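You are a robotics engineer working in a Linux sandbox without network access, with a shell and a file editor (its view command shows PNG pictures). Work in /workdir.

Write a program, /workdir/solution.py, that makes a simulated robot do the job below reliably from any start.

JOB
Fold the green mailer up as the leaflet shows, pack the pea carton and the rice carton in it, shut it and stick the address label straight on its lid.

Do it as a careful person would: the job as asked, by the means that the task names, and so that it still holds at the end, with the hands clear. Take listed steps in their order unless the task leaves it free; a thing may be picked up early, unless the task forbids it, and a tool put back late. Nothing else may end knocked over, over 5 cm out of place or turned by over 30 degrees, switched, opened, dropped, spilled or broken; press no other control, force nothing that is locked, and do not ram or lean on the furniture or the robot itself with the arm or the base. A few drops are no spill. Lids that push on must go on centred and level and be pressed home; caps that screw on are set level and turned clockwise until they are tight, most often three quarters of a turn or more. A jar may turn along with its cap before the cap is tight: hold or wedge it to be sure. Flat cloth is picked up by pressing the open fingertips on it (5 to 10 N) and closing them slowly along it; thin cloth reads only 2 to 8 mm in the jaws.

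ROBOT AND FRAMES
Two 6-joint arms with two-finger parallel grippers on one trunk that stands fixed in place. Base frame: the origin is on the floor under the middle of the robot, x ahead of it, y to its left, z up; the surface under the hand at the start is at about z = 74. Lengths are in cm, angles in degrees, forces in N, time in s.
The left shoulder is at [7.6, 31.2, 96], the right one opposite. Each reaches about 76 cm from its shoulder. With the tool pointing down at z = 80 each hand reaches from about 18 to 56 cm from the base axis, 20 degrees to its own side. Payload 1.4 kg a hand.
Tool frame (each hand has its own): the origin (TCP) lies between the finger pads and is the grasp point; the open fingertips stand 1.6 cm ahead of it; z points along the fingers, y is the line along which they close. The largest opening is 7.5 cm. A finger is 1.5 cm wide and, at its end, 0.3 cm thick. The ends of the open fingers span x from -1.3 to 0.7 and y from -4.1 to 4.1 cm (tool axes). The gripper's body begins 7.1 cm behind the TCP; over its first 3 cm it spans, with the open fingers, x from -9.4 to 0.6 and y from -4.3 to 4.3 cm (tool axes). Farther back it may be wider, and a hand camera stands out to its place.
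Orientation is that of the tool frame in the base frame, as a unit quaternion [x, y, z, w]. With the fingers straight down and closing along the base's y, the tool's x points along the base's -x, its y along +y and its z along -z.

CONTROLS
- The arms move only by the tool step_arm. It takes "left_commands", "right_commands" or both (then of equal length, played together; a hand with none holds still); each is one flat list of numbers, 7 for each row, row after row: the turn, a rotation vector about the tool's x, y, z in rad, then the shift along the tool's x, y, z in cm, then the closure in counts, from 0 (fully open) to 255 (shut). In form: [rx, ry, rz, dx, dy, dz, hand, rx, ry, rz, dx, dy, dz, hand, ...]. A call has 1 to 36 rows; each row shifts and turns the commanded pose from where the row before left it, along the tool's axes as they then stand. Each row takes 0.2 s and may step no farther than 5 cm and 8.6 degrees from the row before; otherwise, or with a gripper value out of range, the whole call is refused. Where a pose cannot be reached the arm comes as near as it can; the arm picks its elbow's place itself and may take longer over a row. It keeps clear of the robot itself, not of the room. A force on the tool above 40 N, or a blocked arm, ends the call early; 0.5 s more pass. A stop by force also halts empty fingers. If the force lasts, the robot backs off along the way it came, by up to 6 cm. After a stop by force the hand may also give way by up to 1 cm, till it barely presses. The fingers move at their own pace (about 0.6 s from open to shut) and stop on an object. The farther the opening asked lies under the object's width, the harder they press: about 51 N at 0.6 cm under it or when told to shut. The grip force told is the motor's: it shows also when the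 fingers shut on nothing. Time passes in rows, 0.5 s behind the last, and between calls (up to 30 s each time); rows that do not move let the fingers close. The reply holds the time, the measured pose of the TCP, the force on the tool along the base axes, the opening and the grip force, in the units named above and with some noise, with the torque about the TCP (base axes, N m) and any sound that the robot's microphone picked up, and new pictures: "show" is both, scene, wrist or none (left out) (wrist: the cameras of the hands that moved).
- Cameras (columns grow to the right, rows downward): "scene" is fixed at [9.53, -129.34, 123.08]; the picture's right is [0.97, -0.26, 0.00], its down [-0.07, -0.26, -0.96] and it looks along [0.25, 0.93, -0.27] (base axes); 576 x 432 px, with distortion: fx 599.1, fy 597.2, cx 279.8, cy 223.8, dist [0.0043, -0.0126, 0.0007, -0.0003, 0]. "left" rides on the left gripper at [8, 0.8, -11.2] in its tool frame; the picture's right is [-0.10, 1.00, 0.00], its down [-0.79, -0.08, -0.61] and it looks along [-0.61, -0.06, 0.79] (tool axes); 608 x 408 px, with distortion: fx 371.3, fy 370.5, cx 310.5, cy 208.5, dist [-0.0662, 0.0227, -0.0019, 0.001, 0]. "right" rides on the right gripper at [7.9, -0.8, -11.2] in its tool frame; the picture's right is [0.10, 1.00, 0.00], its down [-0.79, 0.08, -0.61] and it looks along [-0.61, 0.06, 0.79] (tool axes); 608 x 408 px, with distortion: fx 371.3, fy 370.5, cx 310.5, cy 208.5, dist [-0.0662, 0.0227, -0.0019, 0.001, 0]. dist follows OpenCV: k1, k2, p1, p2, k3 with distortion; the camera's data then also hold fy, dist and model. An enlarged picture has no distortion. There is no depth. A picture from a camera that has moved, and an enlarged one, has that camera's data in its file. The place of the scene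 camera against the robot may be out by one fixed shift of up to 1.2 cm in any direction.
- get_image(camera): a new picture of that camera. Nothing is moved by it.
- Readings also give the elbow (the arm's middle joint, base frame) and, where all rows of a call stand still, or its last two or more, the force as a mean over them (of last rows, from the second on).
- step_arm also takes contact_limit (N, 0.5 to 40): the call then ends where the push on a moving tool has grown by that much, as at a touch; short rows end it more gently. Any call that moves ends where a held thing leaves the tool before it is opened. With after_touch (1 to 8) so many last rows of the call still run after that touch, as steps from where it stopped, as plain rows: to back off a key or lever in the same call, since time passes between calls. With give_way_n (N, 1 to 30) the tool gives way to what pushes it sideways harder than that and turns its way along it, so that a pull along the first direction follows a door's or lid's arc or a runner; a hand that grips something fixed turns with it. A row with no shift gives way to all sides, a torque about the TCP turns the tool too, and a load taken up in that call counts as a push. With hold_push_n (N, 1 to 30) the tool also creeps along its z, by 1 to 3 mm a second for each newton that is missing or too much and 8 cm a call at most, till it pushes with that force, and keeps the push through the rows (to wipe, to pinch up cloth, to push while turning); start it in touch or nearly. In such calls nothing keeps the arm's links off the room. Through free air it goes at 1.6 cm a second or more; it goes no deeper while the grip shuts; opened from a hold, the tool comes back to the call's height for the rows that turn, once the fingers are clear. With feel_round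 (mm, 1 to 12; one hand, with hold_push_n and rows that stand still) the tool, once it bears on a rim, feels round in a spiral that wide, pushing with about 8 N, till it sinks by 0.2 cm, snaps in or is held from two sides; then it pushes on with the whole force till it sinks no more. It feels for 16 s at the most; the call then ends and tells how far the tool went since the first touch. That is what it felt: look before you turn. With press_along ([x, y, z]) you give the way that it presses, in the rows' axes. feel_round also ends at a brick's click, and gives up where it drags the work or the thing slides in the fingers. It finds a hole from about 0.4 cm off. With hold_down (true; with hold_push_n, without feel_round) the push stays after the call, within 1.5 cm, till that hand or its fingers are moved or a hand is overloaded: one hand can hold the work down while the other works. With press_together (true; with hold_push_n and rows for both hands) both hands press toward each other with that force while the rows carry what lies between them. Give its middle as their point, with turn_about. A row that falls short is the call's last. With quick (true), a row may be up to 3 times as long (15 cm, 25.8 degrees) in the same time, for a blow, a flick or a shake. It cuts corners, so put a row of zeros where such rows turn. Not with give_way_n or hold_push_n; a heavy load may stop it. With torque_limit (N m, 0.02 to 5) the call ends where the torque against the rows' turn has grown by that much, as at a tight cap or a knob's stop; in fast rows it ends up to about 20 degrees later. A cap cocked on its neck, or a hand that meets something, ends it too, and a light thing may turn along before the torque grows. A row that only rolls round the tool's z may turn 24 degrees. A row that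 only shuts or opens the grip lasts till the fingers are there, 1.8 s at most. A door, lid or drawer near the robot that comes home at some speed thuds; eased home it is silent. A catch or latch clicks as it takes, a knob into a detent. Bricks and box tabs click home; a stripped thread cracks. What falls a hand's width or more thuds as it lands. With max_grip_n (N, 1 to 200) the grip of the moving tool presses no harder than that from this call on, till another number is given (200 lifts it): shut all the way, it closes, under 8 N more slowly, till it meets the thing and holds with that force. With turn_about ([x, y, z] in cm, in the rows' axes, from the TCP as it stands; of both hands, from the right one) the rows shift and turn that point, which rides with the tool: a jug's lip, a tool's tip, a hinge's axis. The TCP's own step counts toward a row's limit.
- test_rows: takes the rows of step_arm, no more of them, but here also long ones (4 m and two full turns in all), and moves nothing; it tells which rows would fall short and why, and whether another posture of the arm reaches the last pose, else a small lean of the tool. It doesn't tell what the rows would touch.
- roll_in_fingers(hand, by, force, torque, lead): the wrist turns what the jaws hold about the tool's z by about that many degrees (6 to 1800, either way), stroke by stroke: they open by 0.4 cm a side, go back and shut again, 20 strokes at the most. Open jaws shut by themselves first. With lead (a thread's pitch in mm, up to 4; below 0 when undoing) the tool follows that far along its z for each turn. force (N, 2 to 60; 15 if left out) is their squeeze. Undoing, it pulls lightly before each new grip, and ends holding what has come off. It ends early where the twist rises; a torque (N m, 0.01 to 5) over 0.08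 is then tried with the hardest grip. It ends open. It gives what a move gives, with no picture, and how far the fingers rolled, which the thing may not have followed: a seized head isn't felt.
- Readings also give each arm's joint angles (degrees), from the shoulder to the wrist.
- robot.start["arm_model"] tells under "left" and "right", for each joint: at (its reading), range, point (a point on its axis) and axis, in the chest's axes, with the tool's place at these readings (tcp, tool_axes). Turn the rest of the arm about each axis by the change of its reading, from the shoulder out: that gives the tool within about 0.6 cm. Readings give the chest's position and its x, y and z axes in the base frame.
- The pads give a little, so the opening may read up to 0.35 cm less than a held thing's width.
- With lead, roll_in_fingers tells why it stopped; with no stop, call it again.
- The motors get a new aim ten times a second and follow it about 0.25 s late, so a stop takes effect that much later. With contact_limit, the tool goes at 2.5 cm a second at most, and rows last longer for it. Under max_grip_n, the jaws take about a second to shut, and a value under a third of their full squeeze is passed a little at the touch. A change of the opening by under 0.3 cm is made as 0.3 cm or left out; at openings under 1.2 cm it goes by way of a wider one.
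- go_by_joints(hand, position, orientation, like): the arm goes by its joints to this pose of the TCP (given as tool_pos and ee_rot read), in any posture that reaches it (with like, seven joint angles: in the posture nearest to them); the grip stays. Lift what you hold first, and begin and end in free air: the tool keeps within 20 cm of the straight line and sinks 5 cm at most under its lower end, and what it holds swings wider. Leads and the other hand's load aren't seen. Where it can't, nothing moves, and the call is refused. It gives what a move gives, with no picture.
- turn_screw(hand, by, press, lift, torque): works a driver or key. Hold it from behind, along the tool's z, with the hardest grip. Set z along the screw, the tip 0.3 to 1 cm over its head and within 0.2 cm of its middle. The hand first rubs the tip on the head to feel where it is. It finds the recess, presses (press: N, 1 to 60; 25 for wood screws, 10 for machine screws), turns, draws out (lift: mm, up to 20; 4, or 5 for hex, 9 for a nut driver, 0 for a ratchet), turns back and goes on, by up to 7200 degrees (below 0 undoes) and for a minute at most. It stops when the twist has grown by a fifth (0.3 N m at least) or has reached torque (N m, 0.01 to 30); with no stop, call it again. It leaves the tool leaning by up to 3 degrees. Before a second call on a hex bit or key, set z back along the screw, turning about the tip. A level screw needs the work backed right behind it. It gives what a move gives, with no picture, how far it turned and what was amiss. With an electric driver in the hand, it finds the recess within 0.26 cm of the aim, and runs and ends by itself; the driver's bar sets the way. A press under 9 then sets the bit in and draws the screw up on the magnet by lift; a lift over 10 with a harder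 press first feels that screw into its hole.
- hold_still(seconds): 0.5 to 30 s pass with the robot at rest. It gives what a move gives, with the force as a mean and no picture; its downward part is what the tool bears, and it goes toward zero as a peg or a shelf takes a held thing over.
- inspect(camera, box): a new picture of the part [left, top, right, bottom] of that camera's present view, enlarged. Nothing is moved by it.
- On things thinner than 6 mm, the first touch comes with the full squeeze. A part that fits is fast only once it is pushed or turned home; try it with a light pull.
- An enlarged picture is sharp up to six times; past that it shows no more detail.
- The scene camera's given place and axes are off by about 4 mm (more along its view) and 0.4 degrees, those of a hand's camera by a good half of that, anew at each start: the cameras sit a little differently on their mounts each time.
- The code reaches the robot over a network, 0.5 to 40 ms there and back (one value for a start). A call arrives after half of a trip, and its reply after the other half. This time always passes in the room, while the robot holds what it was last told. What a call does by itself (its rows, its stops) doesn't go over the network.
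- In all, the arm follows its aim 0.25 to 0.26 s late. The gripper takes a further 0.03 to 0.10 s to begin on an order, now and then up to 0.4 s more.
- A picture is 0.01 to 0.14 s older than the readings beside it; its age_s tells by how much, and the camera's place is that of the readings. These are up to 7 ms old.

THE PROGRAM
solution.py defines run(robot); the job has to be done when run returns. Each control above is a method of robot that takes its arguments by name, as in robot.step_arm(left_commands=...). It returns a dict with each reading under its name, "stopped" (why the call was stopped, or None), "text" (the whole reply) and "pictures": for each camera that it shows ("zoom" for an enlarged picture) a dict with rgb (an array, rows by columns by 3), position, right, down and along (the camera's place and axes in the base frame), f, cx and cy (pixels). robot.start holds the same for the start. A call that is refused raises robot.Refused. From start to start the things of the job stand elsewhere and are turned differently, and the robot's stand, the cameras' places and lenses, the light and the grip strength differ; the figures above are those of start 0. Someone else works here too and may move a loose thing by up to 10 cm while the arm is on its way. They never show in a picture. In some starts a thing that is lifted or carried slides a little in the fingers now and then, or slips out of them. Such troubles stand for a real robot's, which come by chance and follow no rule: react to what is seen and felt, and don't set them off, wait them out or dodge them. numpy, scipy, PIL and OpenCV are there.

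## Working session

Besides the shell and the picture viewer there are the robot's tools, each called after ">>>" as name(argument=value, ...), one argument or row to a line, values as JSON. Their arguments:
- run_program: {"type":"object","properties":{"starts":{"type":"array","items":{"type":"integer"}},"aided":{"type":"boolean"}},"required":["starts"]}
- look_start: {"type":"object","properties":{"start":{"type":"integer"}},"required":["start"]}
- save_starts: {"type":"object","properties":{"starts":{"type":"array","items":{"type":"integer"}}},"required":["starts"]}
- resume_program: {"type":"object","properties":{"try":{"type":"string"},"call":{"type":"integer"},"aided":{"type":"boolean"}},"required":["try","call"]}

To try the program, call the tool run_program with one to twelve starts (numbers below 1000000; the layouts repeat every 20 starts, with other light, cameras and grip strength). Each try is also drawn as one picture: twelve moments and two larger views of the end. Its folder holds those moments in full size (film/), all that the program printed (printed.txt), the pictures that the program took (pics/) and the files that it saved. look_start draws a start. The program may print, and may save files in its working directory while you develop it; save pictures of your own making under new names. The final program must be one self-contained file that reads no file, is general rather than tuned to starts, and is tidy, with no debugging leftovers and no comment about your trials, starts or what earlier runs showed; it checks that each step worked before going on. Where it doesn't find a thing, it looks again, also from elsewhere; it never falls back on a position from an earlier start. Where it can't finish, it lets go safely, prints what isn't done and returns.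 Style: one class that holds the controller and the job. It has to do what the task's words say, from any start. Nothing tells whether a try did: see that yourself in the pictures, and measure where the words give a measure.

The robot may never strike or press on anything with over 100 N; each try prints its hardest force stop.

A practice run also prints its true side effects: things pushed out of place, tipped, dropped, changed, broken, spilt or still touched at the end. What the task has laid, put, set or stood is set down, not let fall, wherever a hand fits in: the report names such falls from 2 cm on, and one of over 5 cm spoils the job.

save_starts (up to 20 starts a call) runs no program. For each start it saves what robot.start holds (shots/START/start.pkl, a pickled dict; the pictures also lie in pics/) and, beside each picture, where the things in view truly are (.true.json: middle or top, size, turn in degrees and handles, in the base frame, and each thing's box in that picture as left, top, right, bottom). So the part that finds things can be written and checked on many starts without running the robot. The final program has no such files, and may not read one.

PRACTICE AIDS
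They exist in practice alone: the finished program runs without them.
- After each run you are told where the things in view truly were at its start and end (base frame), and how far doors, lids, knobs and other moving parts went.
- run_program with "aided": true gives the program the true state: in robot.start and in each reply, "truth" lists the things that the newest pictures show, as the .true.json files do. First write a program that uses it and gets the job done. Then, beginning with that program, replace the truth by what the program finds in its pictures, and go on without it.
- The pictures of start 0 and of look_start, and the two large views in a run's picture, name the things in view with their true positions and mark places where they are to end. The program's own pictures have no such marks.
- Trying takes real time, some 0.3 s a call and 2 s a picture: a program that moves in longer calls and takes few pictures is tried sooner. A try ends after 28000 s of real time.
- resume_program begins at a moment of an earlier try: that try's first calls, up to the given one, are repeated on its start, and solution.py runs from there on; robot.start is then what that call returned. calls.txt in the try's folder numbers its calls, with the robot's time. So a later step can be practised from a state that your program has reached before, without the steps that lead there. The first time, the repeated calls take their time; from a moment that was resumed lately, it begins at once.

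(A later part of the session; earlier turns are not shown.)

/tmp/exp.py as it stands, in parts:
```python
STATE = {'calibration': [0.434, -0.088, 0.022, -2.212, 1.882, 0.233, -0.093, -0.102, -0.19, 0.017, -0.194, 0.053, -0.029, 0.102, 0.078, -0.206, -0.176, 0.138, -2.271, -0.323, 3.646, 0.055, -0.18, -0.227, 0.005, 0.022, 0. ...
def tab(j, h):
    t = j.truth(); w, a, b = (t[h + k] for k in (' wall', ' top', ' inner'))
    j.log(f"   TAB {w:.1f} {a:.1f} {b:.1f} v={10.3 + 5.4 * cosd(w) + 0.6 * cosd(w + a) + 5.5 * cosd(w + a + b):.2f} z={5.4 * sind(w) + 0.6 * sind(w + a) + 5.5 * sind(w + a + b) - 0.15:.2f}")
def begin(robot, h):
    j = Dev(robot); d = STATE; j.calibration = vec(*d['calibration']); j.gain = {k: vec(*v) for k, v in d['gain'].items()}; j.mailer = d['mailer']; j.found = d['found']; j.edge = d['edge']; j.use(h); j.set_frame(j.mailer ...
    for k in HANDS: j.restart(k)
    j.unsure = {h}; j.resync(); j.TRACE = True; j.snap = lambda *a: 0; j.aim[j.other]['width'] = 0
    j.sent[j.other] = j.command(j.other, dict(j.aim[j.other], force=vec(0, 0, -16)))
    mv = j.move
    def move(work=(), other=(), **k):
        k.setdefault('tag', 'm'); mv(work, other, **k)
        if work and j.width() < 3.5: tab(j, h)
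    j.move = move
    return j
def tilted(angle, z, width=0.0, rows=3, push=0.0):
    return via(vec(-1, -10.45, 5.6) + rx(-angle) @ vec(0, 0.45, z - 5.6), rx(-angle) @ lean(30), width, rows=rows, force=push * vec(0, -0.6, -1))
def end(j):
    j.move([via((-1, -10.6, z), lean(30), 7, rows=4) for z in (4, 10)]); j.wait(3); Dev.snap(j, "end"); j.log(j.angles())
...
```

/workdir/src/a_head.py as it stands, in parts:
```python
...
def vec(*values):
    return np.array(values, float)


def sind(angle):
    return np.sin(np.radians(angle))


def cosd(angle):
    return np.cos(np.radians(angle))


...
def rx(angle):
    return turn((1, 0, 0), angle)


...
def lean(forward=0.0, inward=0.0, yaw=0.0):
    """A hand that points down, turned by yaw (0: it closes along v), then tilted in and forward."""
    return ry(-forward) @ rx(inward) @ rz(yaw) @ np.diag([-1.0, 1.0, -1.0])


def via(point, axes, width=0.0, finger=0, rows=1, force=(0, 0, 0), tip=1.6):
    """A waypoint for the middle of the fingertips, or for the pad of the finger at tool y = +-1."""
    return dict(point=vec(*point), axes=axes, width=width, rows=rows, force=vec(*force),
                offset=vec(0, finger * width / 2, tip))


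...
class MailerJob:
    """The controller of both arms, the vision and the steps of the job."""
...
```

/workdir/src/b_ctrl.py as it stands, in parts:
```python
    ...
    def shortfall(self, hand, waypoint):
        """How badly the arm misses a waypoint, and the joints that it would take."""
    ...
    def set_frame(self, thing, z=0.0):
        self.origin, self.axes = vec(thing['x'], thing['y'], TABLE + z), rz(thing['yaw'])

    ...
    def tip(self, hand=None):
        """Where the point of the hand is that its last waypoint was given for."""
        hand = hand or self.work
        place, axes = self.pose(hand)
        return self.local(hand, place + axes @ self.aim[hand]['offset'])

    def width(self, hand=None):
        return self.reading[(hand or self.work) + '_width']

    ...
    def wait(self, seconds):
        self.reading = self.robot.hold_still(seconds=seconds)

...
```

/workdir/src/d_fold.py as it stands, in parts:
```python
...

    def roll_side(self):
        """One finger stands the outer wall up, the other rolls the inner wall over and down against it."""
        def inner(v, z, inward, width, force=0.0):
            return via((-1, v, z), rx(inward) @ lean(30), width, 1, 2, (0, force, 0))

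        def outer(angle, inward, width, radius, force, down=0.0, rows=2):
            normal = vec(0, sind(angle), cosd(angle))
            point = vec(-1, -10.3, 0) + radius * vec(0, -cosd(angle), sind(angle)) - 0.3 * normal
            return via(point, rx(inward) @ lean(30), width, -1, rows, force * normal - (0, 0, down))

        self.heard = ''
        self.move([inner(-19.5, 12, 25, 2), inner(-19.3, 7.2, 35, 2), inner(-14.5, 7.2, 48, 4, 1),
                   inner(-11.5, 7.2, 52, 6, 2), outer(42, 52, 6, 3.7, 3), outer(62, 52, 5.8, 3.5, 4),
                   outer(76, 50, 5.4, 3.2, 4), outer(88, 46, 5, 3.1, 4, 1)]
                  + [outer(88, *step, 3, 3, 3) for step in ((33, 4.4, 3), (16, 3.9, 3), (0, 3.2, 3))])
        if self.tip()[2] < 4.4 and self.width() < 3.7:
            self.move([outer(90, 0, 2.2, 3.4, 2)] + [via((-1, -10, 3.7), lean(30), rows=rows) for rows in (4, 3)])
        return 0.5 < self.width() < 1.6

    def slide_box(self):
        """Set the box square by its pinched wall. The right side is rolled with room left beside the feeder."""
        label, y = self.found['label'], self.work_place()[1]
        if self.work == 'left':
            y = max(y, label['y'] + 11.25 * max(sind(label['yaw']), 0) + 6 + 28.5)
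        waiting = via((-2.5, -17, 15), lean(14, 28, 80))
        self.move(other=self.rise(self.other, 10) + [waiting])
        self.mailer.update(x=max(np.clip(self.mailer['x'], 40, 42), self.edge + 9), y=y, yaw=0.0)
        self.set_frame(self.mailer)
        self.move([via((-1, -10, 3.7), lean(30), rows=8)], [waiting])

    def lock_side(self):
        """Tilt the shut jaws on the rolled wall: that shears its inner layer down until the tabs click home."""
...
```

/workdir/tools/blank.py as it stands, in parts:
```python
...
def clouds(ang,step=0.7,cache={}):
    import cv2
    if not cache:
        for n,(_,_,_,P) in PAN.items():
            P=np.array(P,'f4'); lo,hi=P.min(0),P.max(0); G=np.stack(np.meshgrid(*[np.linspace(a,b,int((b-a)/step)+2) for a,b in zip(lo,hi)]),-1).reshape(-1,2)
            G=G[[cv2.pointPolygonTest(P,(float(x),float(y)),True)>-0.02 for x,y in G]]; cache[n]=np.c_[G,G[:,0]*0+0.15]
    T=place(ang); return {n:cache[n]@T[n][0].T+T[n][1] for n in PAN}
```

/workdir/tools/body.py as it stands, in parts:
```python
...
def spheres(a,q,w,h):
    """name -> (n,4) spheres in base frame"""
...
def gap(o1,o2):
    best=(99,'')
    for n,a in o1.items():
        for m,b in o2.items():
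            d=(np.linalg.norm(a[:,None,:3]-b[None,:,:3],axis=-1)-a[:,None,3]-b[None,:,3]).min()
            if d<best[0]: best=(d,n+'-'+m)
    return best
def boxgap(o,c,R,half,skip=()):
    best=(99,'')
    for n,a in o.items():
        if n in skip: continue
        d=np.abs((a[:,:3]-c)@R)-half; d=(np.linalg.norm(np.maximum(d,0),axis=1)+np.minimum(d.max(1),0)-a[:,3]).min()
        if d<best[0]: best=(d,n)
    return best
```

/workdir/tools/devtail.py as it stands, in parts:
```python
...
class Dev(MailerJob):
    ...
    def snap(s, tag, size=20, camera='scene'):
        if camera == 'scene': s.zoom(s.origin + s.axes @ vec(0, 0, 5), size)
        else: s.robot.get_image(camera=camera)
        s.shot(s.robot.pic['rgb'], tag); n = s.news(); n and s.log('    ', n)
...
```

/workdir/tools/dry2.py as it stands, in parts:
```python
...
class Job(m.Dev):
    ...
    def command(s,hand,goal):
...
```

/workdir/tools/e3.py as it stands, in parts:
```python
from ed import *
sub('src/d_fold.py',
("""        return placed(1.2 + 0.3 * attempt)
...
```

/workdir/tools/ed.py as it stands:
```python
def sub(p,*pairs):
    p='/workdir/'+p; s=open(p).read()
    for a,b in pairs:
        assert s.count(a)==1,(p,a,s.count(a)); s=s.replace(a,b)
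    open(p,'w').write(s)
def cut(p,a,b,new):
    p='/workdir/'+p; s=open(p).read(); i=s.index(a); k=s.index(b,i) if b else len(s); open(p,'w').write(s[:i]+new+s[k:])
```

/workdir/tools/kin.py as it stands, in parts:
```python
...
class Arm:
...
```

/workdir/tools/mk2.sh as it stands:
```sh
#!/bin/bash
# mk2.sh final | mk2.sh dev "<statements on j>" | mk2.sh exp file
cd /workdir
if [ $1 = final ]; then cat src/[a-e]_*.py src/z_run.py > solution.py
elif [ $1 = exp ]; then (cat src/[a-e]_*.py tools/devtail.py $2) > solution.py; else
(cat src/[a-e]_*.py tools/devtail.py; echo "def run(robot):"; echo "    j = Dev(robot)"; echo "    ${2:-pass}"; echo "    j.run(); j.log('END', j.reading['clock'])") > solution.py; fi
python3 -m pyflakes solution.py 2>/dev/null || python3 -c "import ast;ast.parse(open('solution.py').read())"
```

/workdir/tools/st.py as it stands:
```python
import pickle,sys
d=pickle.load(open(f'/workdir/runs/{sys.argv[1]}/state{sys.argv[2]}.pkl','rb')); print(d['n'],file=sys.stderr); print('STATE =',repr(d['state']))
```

```bash
cd /workdir; cat tools/kin.py | head -60; cat tools/recs.py | head -30; cat > /tmp/s1.py <<'E'
import sys,pickle,types,glob,itertools; sys.path.insert(0,'/workdir/tools')
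import numpy as np
from body import *
from blank import clouds
from scipy.spatial import cKDTree
m=types.ModuleType('sol'); exec(''.join(open(f).read() for f in sorted(glob.glob('/workdir/src/[a-e]_*.py'))),m.__dict__)
st=pickle.load(open('/workdir/shots/19/start.pkl','rb'))
j=m.MailerJob(types.SimpleNamespace(start=st)); A={h:Arm(st,h) for h in m.HANDS}
Cl=clouds(dict(fw=90,bw=90,lfe=90,lbe=90,rfe=90,rbe=90,low=90,lwt=80,liw=100,row=90,rwt=80,riw=100)); names=sum([[n]*len(v) for n,v in Cl.items()],[]); tree=cKDTree(np.vstack(list(Cl.values())))
def S(h,wp,w):
    sf,q=j.shortfall(h,wp); return sf,spheres(A[h],q,w,h),q
def boxclear(s,x,y,skip):
    best=(9,'')
    for part,sp in s.items():
        dd,i=tree.query(sp[:,:3]-[x,y,74]); dd=dd-sp[:,3]-0.15
        for d,k in zip(dd,i):
            if d<best[0] and not (part=='finger' and names[k] in skip): best=(round(d,1),part+'-'+names[k])
    t=min((sp[:,2]-sp[:,3]).min()-74 for sp in s.values())
    return min(best,(round(t,1),'table'))
if __name__=='__main__':
  x,y=float(sys.argv[1]),float(sys.argv[2]); j.set_frame(dict(x=x,y=y,yaw=0)); res=[]
  N={}
  for un,fn in itertools.product((-1,-2.5),(30,42,52)):
    sf,s,q=S('left',m.via((un,-10,3.7),m.rx(-10)@m.lean(fn)),1.1); c=boxclear(s,x,y,('low','lwt','liw','lfe','lbe')); g=boxgap(s,np.array([5,0,82.5]),np.eye(3),np.array([12,45,2.5]),('upper','fore')); print('near',un,fn,round(sf,1),c,round(g[0],1))
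    if sf<0.5 and c[0]>0.3: N[un,fn]=s
  for uf,ff,inw,yaw in itertools.product((2.5,4),(-15,0,15),(30,40,50),(60,75,90,105)):
    sf,s,q=S('right',m.via((uf,9.8,5.8),m.lean(ff,inw,yaw)),0)
    if sf>0.5: continue
    c=boxclear(s,x,y,('low','lwt','liw','lfe','lbe'))
    for k,sn in N.items():
        g=gap(sn,s); res.append((min(g[0]-1,c[0]),k,(uf,ff,inw,yaw),round(g[0],1),g[1],c))
  for r in sorted(res,reverse=True)[:14]: print(r)
E
python3 /tmp/s1.py 42 0
```

```text
import numpy as np
from scipy.spatial.transform import Rotation as Rot
def rot(axis,a):
    x,y,z=axis; c,s=np.cos(a),np.sin(a); C=1-c
    return np.array([[c+x*x*C,x*y*C-z*s,x*z*C+y*s],[y*x*C+z*s,c+y*y*C,y*z*C-x*s],[z*x*C-y*s,z*y*C+x*s,c+z*z*C]])
def logm(R):
    w=0.5*np.array([R[2,1]-R[1,2],R[0,2]-R[2,0],R[1,0]-R[0,1]]); s=np.linalg.norm(w); c=(np.trace(R)-1)/2
    if s<1e-7: return w if c>0 else Rot.from_matrix(R).as_rotvec()
    return w*np.arctan2(s,c)/s
class Arm:
    def __init__(s,start,h):
        m=start['arm_model'][h]; k=[0,1,3,4,5,6]; s.k=k
        c=np.array(start['chest position'])
        s.q0=np.radians(np.array(m['at'])[k]); s.rng=np.radians(np.array(m['range'])[k])
        s.pt=np.array(m['point'])[k]+c; s.ax=np.array(m['axis'])[k]; s.ax/=np.linalg.norm(s.ax,axis=1)[:,None]
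        s.tcp=np.array(m['tcp'])+c; s.R0=Rot.from_matrix(np.array(m['tool_axes']).T).as_matrix()
    def fk(s,q):
        R=np.eye(3); t=np.zeros(3); P=np.zeros((6,3)); A=np.zeros((6,3))
        for i in range(6):
            P[i]=R@s.pt[i]+t; A[i]=R@s.ax[i]
            Ri=rot(s.ax[i],q[i]-s.q0[i]); t=t+R@(s.pt[i]-Ri@s.pt[i]); R=R@Ri
        return R@s.tcp+t,R@s.R0,P,A
    def ik(s,p,R,q,it=40):
        q=q.copy()
        for _ in range(it):
            p1,R1,P,A=s.fk(q)
            e=np.r_[p-p1,15*logm(R@R1.T)]
            if e@e<1e-4: break
            J=np.vstack([np.cross(A,p1-P).T,15*A.T])
            dq=np.linalg.solve(J.T@J+1.0*np.eye(6),J.T@e)
            q=q+dq*min(1,0.4/np.abs(dq).max())
            q[2]=np.clip(q[2],-0.1,3.1)
        mar=np.degrees(np.minimum(q-s.rng[:,0],s.rng[:,1]-q))
        return q,np.sqrt(e@e),mar
import sys,pickle,glob,types,re,os; sys.path.insert(0,'/workdir/tools')
import numpy as np, cv2
np.set_printoptions(precision=2,suppress=True,linewidth=200)
m=types.ModuleType('sol'); exec(''.join(open(f).read() for f in sorted(glob.glob('/workdir/src/[a-e]_*.py'))),m.__dict__)
def recs(run):
    o=[]; f=open(f'/workdir/runs/{run}/rec.pkl','rb')
    while 1:
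        try: o.append(pickle.load(f))
        except EOFError: return o
class R0: 
    class Refused(Exception): pass
def job(run):
    r=R0(); p=f'/workdir/runs/{run}/start.pkl'
    r.start=pickle.load(open(p if os.path.exists(p) else f"/workdir/shots/{int(run.split('start')[1])%20}/start.pkl",'rb')); j=m.MailerJob(r); return j
def img(v): return cv2.imdecode(v['jpg'],1)[...,::-1]
def views(j,r,cal=True):
    if cal: j.edge=24 if r['step']!='survey' else None; j.calibration=r['cal'].copy(); j.covariance=r['cov'].copy(); j.gain=dict(r['gain'])
    o=[]
    for v in r['views']:
        j.reading=dict(j.reading,**v['reading']); w=j.view(v['camera'],dict(v['pic'],rgb=img(v))); w['rgb']=img(v); o.append(w)
    return o
def und(v,rec):
    p=rec['pic']; im=img(rec)
    return cv2.undistort(im,v['lens'],np.array(p['dist'],float)) if np.any(p.get('dist',0)) else im.copy()
def draw(j,v,rec,kind,state,col=(255,0,255),im=None):
    im=und(v,rec) if im is None else im
    for a,o,f in j.faces(kind,state): cv2.polylines(im,[j.project(v,f[0]@a.T+o).astype('i4')],True,col,1)
    return im
def sheet(ims,path,cols=3,size=(456,306)):
    ims=[cv2.resize(np.ascontiguousarray(i),size,interpolation=cv2.INTER_AREA) for i in ims]; ims+=[ims[0]*0]*(-len(ims)%cols)
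near -1 30 0.0 (np.float64(2.3), 'finger-lid') 9.0
near -1 42 0.0 (np.float64(1.8), 'finger-fw') 7.8
near -1 52 0.0 (np.float64(0.8), 'finger-fw') 7.3
near -2.5 30 0.0 (np.float64(2.2), 'finger-fw') 7.5
near -2.5 42 0.0 (np.float64(0.7), 'finger-fw') 6.3
near -2.5 52 0.0 (np.float64(-0.0), 'finger-fw') 5.8
(np.float64(-1.1228762733181785), (-1, 52), (4, 0, 30, 90), np.float64(-0.1), 'finger-body', (np.float64(-0.9), 'wrist-tf'))
(np.float64(-1.1660144993618684), (-1, 52), (4, 0, 40, 90), np.float64(-0.2), 'finger-body', (np.float64(-1.0), 'm5-tf'))
(np.float64(-1.2), (-1, 52), (4, -15, 40, 75), np.float64(2.3), 'finger-body', (np.float64(-1.2), 'wrist-lid'))
(np.float64(-1.2), (-1, 42), (4, -15, 40, 75), np.float64(0.5), 'finger-body', (np.float64(-1.2), 'wrist-lid'))
(np.float64(-1.2), (-2.5, 42), (4, -15, 40, 75), np.float64(1.9), 'finger-body', (np.float64(-1.2), 'wrist-lid'))
(np.float64(-1.2), (-2.5, 30), (4, -15, 40, 75), np.float64(0.1), 'finger-body', (np.float64(-1.2), 'wrist-lid'))
(np.float64(-1.4), (-1, 52), (4, -15, 50, 60), np.float64(3.0), 'finger-body', (np.float64(-1.4), 'body-lid'))
(np.float64(-1.4), (-1, 42), (4, -15, 50, 60), np.float64(1.4), 'finger-body', (np.float64(-1.4), 'body-lid'))
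(np.float64(-1.4), (-2.5, 42), (4, -15, 50, 60), np.float64(2.7), 'finger-body', (np.float64(-1.4), 'body-lid'))
(np.float64(-1.4), (-2.5, 30), (4, -15, 50, 60), np.float64(0.8), 'body-body', (np.float64(-1.4), 'body-lid'))
(np.float64(-1.5), (-1, 52), (4, 15, 50, 60), np.float64(-0.3), 'finger-body', (np.float64(-1.5), 'm5-tf'))
(np.float64(-1.5094931199049606), (-2.5, 42), (4, 0, 30, 90), np.float64(-0.5), 'finger-body', (np.float64(-0.9), 'wrist-tf'))
(np.float64(-1.5432487797875987), (-2.5, 42), (4, 0, 40, 90), np.float64(-0.5), 'finger-body', (np.float64(-1.0), 'm5-tf'))
(np.float64(-1.5572942333681032), (-1, 30), (4, -15, 50, 60), np.float64(-0.6), 'body-body', (np.float64(-1.4), 'body-lid'))
```

```bash
cd /workdir; sed -i 's/if work and j.width() < 3.5: tab(j, h)/if work and j.width() < 6.5: tab(j, h)/' tools/e_roll.py
cat >> tools/e_roll.py <<'E'
def inner(v, z, inward, width, force=0.0):
    return via((-1, v, z), rx(inward) @ lean(30), width, 1, 2, (0, force, 0))
def outer(angle, inward, width, radius, force, down=0.0, rows=2):
    normal = vec(0, sind(angle), cosd(angle))
    point = vec(-1, -10.3, 0) + radius * vec(0, -cosd(angle), sind(angle)) - 0.3 * normal
    return via(point, rx(inward) @ lean(30), width, -1, rows, force * normal - (0, 0, down))
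E
cat > /tmp/run.py <<'E'
def run(robot):
    j = begin(robot,'left'); j.wait(0.5); tab(j, 'left')
    j.move([inner(-19.5, 12, 25, 2), inner(-19.3, 7.2, 35, 2), inner(-14.5, 7.2, 48, 4, 1)])
    for p in [inner(-11.5, 7.2, 52, 6, 2), outer(42, 52, 6, 3.7, 3), outer(62, 54, 5.2, 4.0, 4), outer(78, 55, 3.8, 4.4, 4), outer(90, 55, 2.6, 4.7, 5, 0, 3), outer(90, 52, 2.0, 4.7, 8, 5, 3),
              outer(90, 40, 1.9, 4.7, 10, 10, 3), outer(90, 25, 1.8, 4.6, 10, 14, 3), outer(90, 10, 1.8, 4.4, 8, 14, 3), outer(90, 0, 1.8, 3.7, 4, 10, 3)]:
        j.move([p])
    j.snap = lambda *a: Dev.snap(j, *a)
    j.snap('rolled', 12)
    j.move([via((-1, -10, 3.7), lean(30), rows=rows) for rows in (4, 3)])
    j.lock_side()
    end(j)
E
(python3 tools/st.py 094_start119 6_0; cat tools/e_roll.py /tmp/run.py) > /tmp/exp.py; tools/mk2.sh exp /tmp/exp.py
```

```text
145
```

>>> resume_program(
  try="094_start119",
  call=161,
  aided=true,
)

```text
start 119: the program ran to its end; ended at 401 s after 22 calls; force stops 0; side effects: none; picture: runs/098_start119/film.png
truly, at the start (base frame, cm): green mailer middle [38.3, 8.2, 74.1], turned -87.0 degrees; pea carton middle [39.3, 53.1, 76.3], turned -167.0 degrees; green mailer inside top [38.7, 8.2, 74.3], turned -87.0 degrees; rice carton middle [41.1, 42.3, 76.3], turned -175.0 degrees; address label middle [36.8, -31.3, 82.4], turned -93.0 degrees; label feeder middle [40.5, -31.5, 78.6], turned -93.0 degrees; parcel label board middle [45.4, -31.7, 75.9], turned -93.0 degrees; green mailer left front ear middle [28.9, 20.3, 74.1], turned to -0.0 degrees (shut 90.0, open 0.0); green mailer left inner wall middle [37.2, 27.0, 74.1], turned to 0.0 degrees (shut 90.0, open 0.0); green mailer left wall top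 middle [37.4, 24.1, 74.1], turned to 0.0 degrees (shut 90.0, open 0.0); green mailer left outer wall middle [37.5, 21.1, 74.1], turned to 0.0 degrees (shut 90.0, open 0.0); green mailer left back ear middle [46.2, 21.3, 74.1], turned to 0.0 degrees (shut 90.0, open 0.0); parcel goods board middle [40.2, 47.7, 75.9], turned -171.0 degrees; green mailer front wall middle [29.5, 7.6, 74.1], turned to 0.0 degrees (shut 90.0, open 0.0); green mailer right inner wall middle [39.4, -10.7, 74.1], turned to 0.0 degrees (shut 90.0, open 0.0); green mailer right wall top middle [39.2, -7.8, 74.1], turned to 0.0 degrees (shut 90.0, open 0.0)
truly, at the end (base frame, cm): green mailer middle [39.3, 3.1, 74.1], turned -88.0 degrees; pea carton middle [39.3, 53.1, 76.3], turned -167.0 degrees; green mailer inside top [39.7, 3.1, 74.3], turned -88.0 degrees; rice carton middle [41.1, 42.3, 76.3], turned -175.0 degrees; address label middle [36.8, -31.3, 82.4], turned -93.0 degrees; green mailer right back ear middle [43.2, -6.9, 76.8], turned to 87.7 degrees (shut 90.0, open 0.0); green mailer right front ear middle [36.3, -7.0, 76.6], turned to 91.0 degrees (shut 90.0, open 0.0); green mailer left wall top middle [39.0, 13.1, 79.4], turned to 90.7 degrees (shut 90.0, open 0.0); green mailer right outer wall middle [39.8, -9.9, 74.2], turned to 0.3 degrees (shut 90.0, open 0.0); green mailer back wall middle [45.6, 3.3, 76.8], turned to 88.3 degrees (shut 90.0, open 0.0); green mailer left lid wing middle [45.5, 14.4, 85.6], turned to -1.9 degrees (shut 90.0, open 0.0); green mailer left outer wall middle [39.0, 13.4, 76.8], turned to 89.5 degrees (shut 90.0, open 0.0); green mailer left inner wall middle [39.0, 12.7, 76.8], turned to 88.5 degrees (shut 90.0, open 0.0); green mailer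 front wall middle [33.3, 2.8, 76.8], turned to 91.4 degrees (shut 90.0, open 0.0); green mailer left front ear middle [35.6, 12.9, 76.6], turned to 89.6 degrees (shut 90.0, open 0.0); green mailer left back ear middle [42.5, 13.2, 76.8], turned to 89.5 degrees (shut 90.0, open 0.0)
truly, parts that move: green mailer left front ear turns from 90 (shut) to 0 (open) degrees: -0 at the start, -0 to 94.2 on the way, 89.6 at the end; green mailer left inner wall turns from 90 (shut) to 0 (open) degrees: 0 at the start, 0 to 108.8 on the way, 88.5 at the end; green mailer left wall top turns from 90 (shut) to 0 (open) degrees: 0 at the start, 0 to 93.9 on the way, 90.7 at the end; green mailer left outer wall turns from 90 (shut) to 0 (open) degrees: 0 at the start, 0 to 90.6 on the way, 89.5 at the end; green mailer left back ear turns from 90 (shut) to 0 (open) degrees: 0 at the start, 0 to 94.2 on the way, 89.5 at the end; green mailer front wall turns from 90 (shut) to 0 (open) degrees: 0 at the start, 0 to 92.1 on the way, 91.4 at the end; green mailer right inner wall turns from 90 (shut) to 0 (open) degrees: 0 at the start, 0 to 0 on the way, 0 at the end; green mailer right wall top turns from 90 (shut) to 0 (open) degrees: 0 at the start, 0 to 0 on the way, 0 at the end
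```

```bash
cd /workdir; cut -c1-170 runs/098_start119/log.txt
```

```text
[2]    TAB 44.2 9.3 26.5 v=15.48 z=9.51
[3]   m L[ -1.1 -14.3   7.2] d[-0.1  0.2 -0. ] F[ 2 -1  0] w4.03g0 a1 >> x=40.8 y=2.4 yaw=4 rfe=92 rbe=88 fw=92 li=33 bw=89 lt=12 lfe=89 lw=52 lbe=88
[3]    TAB 52.3 11.9 32.6 v=13.21 z=10.12
[4]   m L[ -1.2 -11.1   7.6] d[-0.2  0.4  0.4] F[ 0 -3  3] w6.02g0 a1 >> li=38 lw=76
[4]    TAB 76.1 14.2 37.7 v=8.21 z=10.03
[5]   m L[ -0.5 -12.4   3.4] d[0.5 0.9 1.1] F[-3 -1  1] w6.02g0 a3 >> lw=88
[5]    TAB 87.9 13.8 37.1 v=6.24 z=9.46
[6]   m L[ -0.6 -11.3   4.9] d[0.4 1.1 1.5] F[ 1 -1 -2] w5.18g0 a4 >> lw=83
[6]    TAB 83.3 14.4 38.6 v=6.87 z=9.61
[7]   m L[ -0.8 -10.7   5.4] d[0.2 0.8 1.1] F[ 1 -3  3] w3.81g0 a3 >> li=32 lw=90
[7]    TAB 90.4 11.1 31.7 v=6.38 z=9.85
[8]   m L[ -0.8 -10.6   5.4] d[0.2 0.  0.7] F[-3 -9  6] w2.59g2 a2 >> li=36
[8]    TAB 90.5 13.5 36.1 v=5.89 z=9.36
[9]   m L[ -0.7 -10.5   5.2] d[0.3 0.1 0.5] F[-1 -9  3] w2.08g4 a1 >> li=47 lt=20 lfe=94 lbe=94
[9]    TAB 90.6 19.9 47.4 v=4.94 z=7.88
[10]    STOP stopped in row 3 (left hand): the held thing left the tool; the commanded pose is now the measured one
[11]   m L[-3.  -7.9  5.2] d[-2.   2.7  0.5] F[ 3 -1  8] w1.98g4 a7 >> x=39.2 y=-0.3 yaw=8 li=57 lfe=90 lbe=90
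[11]   m L[-3.  -7.9  5.2] d[-2.   2.7  0.5] F[ 3 -1  8] w1.98g4 a7 
[11]    TAB 90.5 23.7 57.1 v=4.57 z=6.63
[12]    STOP stopped in row 3 (left hand): the held thing left the tool; the commanded pose is now the measured one
[13]   m L[-2.5 -7.4  5. ] d[-1.5  3.2  0.4] F[ 1 -3 10] w1.79g4 a7 >> y=-0.8 yaw=6 li=67 lt=42
[13]   m L[-2.5 -7.4  5. ] d[-1.5  3.2  0.4] F[ 1 -3 10] w1.79g4 a7 
[13]    TAB 90.5 42.2 67.4 v=4.68 z=3.80
[14]   m L[-3.2 -7.5  3.1] d[-2.2  3.1 -1.3] F[-1  0  5] w1.76g2 a8 >> lt=93
[14]    TAB 88.9 92.9 68.4 v=7.94 z=0.06
[15]   m L[-3.  -7.6  3. ] d[-2.   3.  -0.7] F[-5 -3 10] w1.82g7 a8 
[15]    TAB 88.9 92.9 68.5 v=7.95 z=0.05
[17]   m L[-1.5 -8.9  3.5] d[-0.5  1.1 -0.2] F[ 1  1 -2] w0.90g50 a2 >> x=39.9 y=1.2 yaw=3 li=109 lt=70
[17]    TAB 89.8 69.6 108.8 v=9.58 z=-0.04
[18]   m L[-1.6 -9.5  3.4] d[-0.6  1.4 -0.3] F[-3 -5  9] w1.41g50 a10 heard: click, click >> y=1.5 li=87 lt=94
[18]    TAB 90.5 93.9 86.6 v=9.75 z=-0.30
[19]   m L[ -1.4 -10.    3.9] d[-0.4 -0.   0.2] F[ 2  3 -2] w2.50g1 a5 >> x=39.3 y=3.1
[19]    TAB 89.5 90.7 88.5 v=9.62 z=-0.25
[20]   m L[ -1.4 -11.2  10.4] d[-0.4 -0.6  0.4] F[ 0  1 -3] w7.01g0 a5 
[22] fw=91 bw=88 lbe=90 lfe=90 lw=90 lt=91 li=88 rbe=88 rfe=91 | 39.3 3.1 2
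```

```bash
cd /workdir; python3 - <<'E'
import sys; sys.path.insert(0,'tools')
from ed import *
cut('src/d_fold.py','    def roll_side','    def slide_box','''    def roll_side(self):
        """One finger stands the outer wall up, the other rolls the inner wall over and down against it.

        The wall's top has two creases. The inner fingertip works close to them and slips away from them,
        since only then does the outer crease give way, which has to be bent well for the tabs to go home.
        """
        def inner(v, z, inward, width, force=0.0):
            return via((-1, v, z), rx(inward) @ lean(30), width, 1, 2, (0, force, 0))

        def outer(angle, inward, width, radius, force, down=0.0, rows=3):
            point = vec(-1, -10.3, 0) + rx(-angle) @ vec(0, -radius, -0.3)
            return via(point, rx(inward) @ lean(30), width, -1, rows, (0, force, -down))

        self.heard = ''
        self.move([inner(-19.5, 12, 25, 2), inner(-19.3, 7.2, 35, 2), inner(-14.5, 7.2, 48, 4, 1),
                   inner(-11.5, 7.2, 52, 6, 2), outer(42, 54, 6, 3.7, 2, rows=2), outer(62, 56, 5.6, 3.9, 2.5, rows=2),
                   outer(78, 58, 4.6, 4.3, 3, rows=2), outer(90, 58, 3.8, 4.6, 4)])
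        self.move([outer(90, *step) for step in ((58, 2.3, 4.6, 6, 2), (45, 2.0, 4.6, 7, 8), (30, 1.9, 4.6, 7, 13),
                                                 (12, 2.2, 4.5, 6, 13), (0, 2.6, 3.7, 3, 8))])
        if self.tip()[2] < 4.4:
            self.move([via((-1, -10, 3.7), lean(30), rows=rows) for rows in (4, 3)])
        return 0.5 < self.width() < 1.6

''')
sub('tools/e_roll.py',("j.sent[j.other] = j.command(j.other, dict(j.aim[j.other], force=vec(0, 0, -16)))","j.aim[j.other]['force'] = vec(0, 0, -16); j.sent[j.other] = j.command(j.other, j.aim[j.other])"),
("k.setdefault('tag', 'm'); mv(work, other, **k)\n        if work and j.width() < 6.5: tab(j, h)","k.setdefault('tag', 'm')\n        if SPLIT[0] and len(work) > 1 and not other:\n            for p in work: move([p])\n            return\n        mv(work, other, **k)\n        if work and j.width() < 6.5: tab(j, h)"),("def tab(j, h):","SPLIT = [0]\ndef tab(j, h):"))
E
cat > /tmp/s2.py <<'E'
from s1 import *
for h in m.HANDS:
  for x in (38,42,46):
    o=[]
    for y in (-13,-6,0,6):
        j.set_frame(dict(x=x,y=y,yaw=0)); sf,q=j.shortfall(h,m.via((-1,-10.6,4.6),m.rx(58)@m.lean(30),2.3,-1)); s=spheres(A[h],q,2.3,h)
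        low=min((sp[:,2]-sp[:,3]).min()-74 for k,sp in s.items() if k!='finger'); al=np.vstack(list(s.values())); out=al[abs(al[:,1]-y)+al[:,3]>28.5]
        o.append(f"{sf:.1f} j4={np.degrees(q[3]):.0f} j5={np.degrees(q[4]):.0f} j6={np.degrees(q[5]):.0f} low{low:.1f} out{(out[:,2]-out[:,3]).min()-74 if len(out) else 0:.1f}")
    print(h,x,' | '.join(o))
E
cd /tmp; python3 s2.py; cd /workdir
cat > /tmp/run.py <<'E'
def run(robot):
    j = begin(robot,'left'); SPLIT[0] = 1; j.roll_side(); SPLIT[0] = 0
    j.slide_box(); j.lock_side()
    end(j)
E
(python3 tools/st.py 094_start119 6_0; cat tools/e_roll.py /tmp/run.py) > /tmp/exp.py; tools/mk2.sh exp /tmp/exp.py
```

```text
left 38 0.0 j4=-59 j5=71 j6=63 low5.7 out15.2 | 0.0 j4=-62 j5=61 j6=56 low5.7 out15.5 | 0.0 j4=-58 j5=51 j6=48 low5.7 out16.0 | 0.0 j4=-47 j5=41 j6=36 low5.7 out13.0
left 42 0.0 j4=-53 j5=68 j6=61 low5.7 out15.3 | 0.0 j4=-54 j5=59 j6=54 low5.7 out15.6 | 0.0 j4=-50 j5=50 j6=47 low5.7 out16.1 | 0.0 j4=-41 j5=41 j6=36 low5.7 out13.9
left 46 0.0 j4=-46 j5=65 j6=59 low5.7 out15.3 | 0.0 j4=-47 j5=57 j6=53 low5.7 out15.7 | 0.0 j4=-43 j5=49 j6=46 low5.7 out16.1 | 0.0 j4=-35 j5=41 j6=36 low5.7 out13.9
right 38 0.0 j4=-22 j5=32 j6=15 low5.7 out13.8 | 0.0 j4=-47 j5=41 j6=36 low5.7 out14.7 | 0.0 j4=-58 j5=51 j6=48 low5.7 out16.0 | 0.0 j4=-62 j5=61 j6=56 low5.7 out13.0
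right 42 0.0 j4=-21 j5=33 j6=19 low5.7 out14.0 | 0.0 j4=-41 j5=41 j6=36 low5.7 out14.8 | 0.0 j4=-50 j5=50 j6=47 low5.7 out16.1 | 0.0 j4=-54 j5=59 j6=54 low5.7 out13.1
right 46 0.0 j4=-18 j5=34 j6=22 low5.7 out14.1 | 0.0 j4=-35 j5=41 j6=36 low5.7 out14.8 | 0.0 j4=-43 j5=49 j6=46 low5.7 out16.1 | 0.0 j4=-47 j5=57 j6=53 low5.7 out13.1145
```

>>> resume_program(
  try="094_start119",
  call=161,
  aided=true,
)

```text
start 119: the program ran to its end; ended at 426 s after 27 calls; force stops 0; side effects: none; picture: runs/099_start119/film.png
truly, at the start (base frame, cm): green mailer middle [38.3, 8.2, 74.1], turned -87.0 degrees; pea carton middle [39.3, 53.1, 76.3], turned -167.0 degrees; green mailer inside top [38.7, 8.2, 74.3], turned -87.0 degrees; rice carton middle [41.1, 42.3, 76.3], turned -175.0 degrees; address label middle [36.8, -31.3, 82.4], turned -93.0 degrees; label feeder middle [40.5, -31.5, 78.6], turned -93.0 degrees; parcel label board middle [45.4, -31.7, 75.9], turned -93.0 degrees; green mailer left front ear middle [28.9, 20.3, 74.1], turned to -0.0 degrees (shut 90.0, open 0.0); green mailer left inner wall middle [37.2, 27.0, 74.1], turned to 0.0 degrees (shut 90.0, open 0.0); green mailer left wall top middle [37.4, 24.1, 74.1], turned to 0.0 degrees (shut 90.0, open 0.0); green mailer left outer wall middle [37.5, 21.1, 74.1], turned to 0.0 degrees (shut 90.0, open 0.0); green mailer left back ear middle [46.2, 21.3, 74.1], turned to 0.0 degrees (shut 90.0, open 0.0); parcel goods board middle [40.2, 47.7, 75.9], turned -171.0 degrees; green mailer front wall middle [29.5, 7.6, 74.1], turned to 0.0 degrees (shut 90.0, open 0.0); green mailer right inner wall middle [39.4, -10.7, 74.1], turned to 0.0 degrees (shut 90.0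, open 0.0); green mailer right wall top middle [39.2, -7.8, 74.1], turned to 0.0 degrees (shut 90.0, open 0.0)
truly, at the end (base frame, cm): green mailer middle [41.7, 3.6, 74.1], turned -92.0 degrees; pea carton middle [39.3, 53.1, 76.3], turned -167.0 degrees; green mailer inside top [42.1, 3.6, 74.3], turned -92.0 degrees; rice carton middle [41.1, 42.3, 76.3], turned -175.0 degrees; address label middle [36.8, -31.3, 82.4], turned -93.0 degrees; green mailer left inner wall middle [42.1, 14.7, 79.9], turned to 72.3 degrees (shut 90.0, open 0.0); green mailer left wall top middle [42.2, 17.2, 78.7], turned to 36.7 degrees (shut 90.0, open 0.0); green mailer left front ear middle [38.7, 13.7, 76.6], turned to 89.0 degrees (shut 90.0, open 0.0); green mailer left outer wall middle [42.1, 15.5, 76.3], turned to 52.1 degrees (shut 90.0, open 0.0); green mailer left lid wing middle [49.1, 14.5, 85.6], turned to -1.9 degrees (shut 90.0, open 0.0); green mailer left back ear middle [45.7, 13.5, 76.9], turned to 87.9 degrees (shut 90.0, open 0.0); green mailer right lid wing middle [48.3, -7.8, 85.6], turned to 0.1 degrees (shut 90.0, open 0.0); green mailer front wall middle [35.6, 3.8, 76.8], turned to 91.1 degrees (shut 90.0, open 0.0); green mailer lid middle [48.7, 3.3, 85.4], turned to -0.3 degrees (shut 90.0, open 0.0); green mailer right front ear middle [38.0, -6.3, 76.6], turned to 90.7 degrees (shut 90.0, open 0.0); green mailer right inner wall middle [41.0, -15.3, 74.3], turned to 0.1 degrees (shut 90.0, open 0.0)
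truly, parts that move: green mailer left front ear turns from 90 (shut) to 0 (open) degrees: -0 at the start, -0 to 97.4 on the way, 89 at the end; green mailer left inner wall turns from 90 (shut) to 0 (open) degrees: 0 at the start, 0 to 118.2 on the way, 72.3 at the end; green mailer left wall top turns from 90 (shut) to 0 (open) degrees: 0 at the start, 0 to 66.2 on the way, 36.7 at the end; green mailer left outer wall turns from 90 (shut) to 0 (open) degrees: 0 at the start, 0 to 90.7 on the way, 52.1 at the end; green mailer left back ear turns from 90 (shut) to 0 (open) degrees: 0 at the start, 0 to 97.3 on the way, 87.9 at the end; green mailer front wall turns from 90 (shut) to 0 (open) degrees: 0 at the start, 0 to 92.1 on the way, 91.1 at the end; green mailer right inner wall turns from 90 (shut) to 0 (open) degrees: 0 at the start, 0 to 0.1 on the way, 0.1 at the end; green mailer right wall top turns from 90 (shut) to 0 (open) degrees: 0 at the start, 0 to 0 on the way, 0 at the end
```

```bash
cd /workdir; cut -c1-150 runs/099_start119/log.txt
```

```text
[2]   m L[ -0.8 -19.4  11.9] d[ 0.2  0.1 -0.1] F[1 1 1] w2.02g0 a0 >> x=40.8 y=2.4 yaw=4 rfe=92 rbe=88 fw=92 li=26 bw=89 lt=9 lfe=89 lw=44
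[2]    TAB 44.2 9.3 26.5 v=15.48 z=9.51
[3]   m L[ -0.9 -19.3   7.1] d[ 0.1 -0.  -0.1] F[-2 -1  2] w2.02g0 a0 >> lbe=88
[3]    TAB 44.2 9.3 26.5 v=15.48 z=9.51
[4]   m L[ -1.2 -14.4   7.3] d[-0.2  0.1  0.1] F[ 0 -2  2] w4.03g0 a1 >> li=32 lw=52
[4]    TAB 52.1 11.6 32.1 v=13.33 z=10.12
[5]   m L[ -1.2 -11.1   7.6] d[-0.2  0.4  0.4] F[ 0 -1  3] w6.02g0 a2 >> li=37 lt=14 lw=76
[5]    TAB 76.2 13.9 36.9 v=8.28 z=10.09
[6]   m L[ -1.2 -12.8   2.6] d[-0.2  0.4  0.3] F[ 1 -3  0] w6.02g0 a1 >> lw=90
[6]    TAB 89.7 13.9 36.9 v=5.94 z=9.33
[7]   m L[ -1.3 -11.9   3.7] d[-0.3  0.5  0.3] F[ 0 -1 -2] w5.60g0 a2 
[7]    TAB 86.8 14.1 37.4 v=6.38 z=9.49
[8]   m L[ -1.3 -11.    4.5] d[-0.3  0.5  0.3] F[ 0 -2  3] w4.61g1 a2 
[8]    TAB 87.7 13.6 37.4 v=6.27 z=9.46
[9]   m L[ -1.2 -10.6   4.7] d[-0.2 -0.   0.1] F[-1 -8  2] w3.78g1 a1 
[9]    TAB 90.5 13.8 37.1 v=5.81 z=9.26
[10]   m L[ -1.1 -10.5   4.9] d[-0.1  0.1  0.3] F[-3 -9  9] w2.40g4 a1 >> li=45 lfe=94 lbe=94
[10]    TAB 90.6 17.9 44.9 v=5.14 z=8.28
[11]   m L[ -1.1 -10.4   4.8] d[-0.1  0.2  0.2] F[ -2 -10   7] w1.89g9 a1 >> li=69 lt=32
[11]    TAB 90.7 31.6 69.4 v=4.53 z=4.64
[12]   m L[ -1.1 -10.4   4.5] d[-0.1  0.2 -0.1] F[-1 -5 10] w1.79g4 a1 >> lt=63
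[12]    TAB 90.7 63.2 67.6 v=5.58 z=1.87
[13]   m L[ -1.5 -10.2   3.5] d[-0.5  0.4 -1. ] F[ 2 -3  6] w2.08g2 a2 >> li=86 lfe=90 lbe=90
[13]    TAB 90.4 65.2 86.2 v=7.12 z=0.65
[14]   m L[ -1.7 -10.2   2.8] d[-0.7  0.4 -0.9] F[-2 -4  4] w2.43g2 a2 
[14]    TAB 90.4 65.0 90.0 v=7.43 z=0.50
[15]   m L[-1.5 -9.9  2.9] d[-0.5  0.1 -0.8] F[ 3  5 -6] w0.86g21 a1 >> li=117
[15]    TAB 90.4 63.1 116.6 v=9.73 z=0.02
[16]   m L[-1.5 -9.9  2.9] d[-0.5  0.1 -0.8] F[ 4  5 -7] w0.86g21 a1 
[16]    TAB 90.4 63.1 116.6 v=9.73 z=0.02
[17]   m R[ -2.6 -17.   14.5] d[-0.1  0.  -0.5] F[ 3  0 -2] w0.00g35 a1 
[18]   m L[ -1.3 -10.1   3.5] d[-0.3 -0.1 -0.2] F[ 2  2 -2] w0.86g21 a1 R[ -2.3 -16.9  14.8] d[ 0.2  0.1 -0.2] F[3 0 0] w0.00g34 a1 >> x=41.1 y=3.3 ya
[18]    TAB 90.4 61.4 118.2 v=9.73 z=0.03
[19]   m L[-0.7 -9.5  3.4] d[ 0.3  1.4 -0.3] F[-2 -3 10] w1.60g50 a7 >> x=41.9 y=2.3
[19]    TAB 90.5 66.2 113.7 v=9.74 z=-0.01
[20]   m L[-1.1 -9.9  3.6] d[-0.1  0.1 -0.1] F[ 4  3 -2] w2.53g1 a0 >> x=41.2 y=3.7 li=103 lt=50
[20]    TAB 87.7 50.5 103.2 v=7.44 z=0.82
[21]   m L[-0.6 -9.4  3.5] d[ 0.4  1.6 -0.2] F[-4 -4 10] w1.73g51 a7 >> x=42.2 y=2.1 li=114 lt=66
[21]    TAB 90.5 65.6 114.2 v=9.73 z=-0.01
[22]   m L[ -1.2 -10.    3.6] d[-0.2  0.  -0.1] F[4 2 0] w2.53g1 a0 >> x=41.4 y=3.6 li=102 lt=49
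[22]    TAB 87.3 48.8 102.3 v=7.24 z=0.98
[23]   m L[-0.6 -9.6  3.4] d[ 0.4  1.5 -0.3] F[-2 -3  9] w1.76g50 a7 >> x=42.4 y=2.2 li=114 lt=65
[23]    TAB 90.5 65.3 114.5 v=9.73 z=-0.00
[24]   m L[ -1.  -10.1   3.5] d[-0.  -0.1 -0.2] F[ 3  3 -2] w2.50g2 a0 >> x=41.7 y=3.8 li=103 lt=50
[24]    TAB 87.6 49.7 103.2 v=7.38 z=0.87
[25]   m L[ -1.  -10.5  10. ] d[-0.   0.1  0. ] F[ 2  2 -2] w6.98g0 a0 >> li=72 lt=37 lw=52
[27] fw=91 bw=86? lbe=88 lfe=89 lw=52 lt=37 li=72 rbe=88? rfe=91 | 41.7 3.6 -2
```

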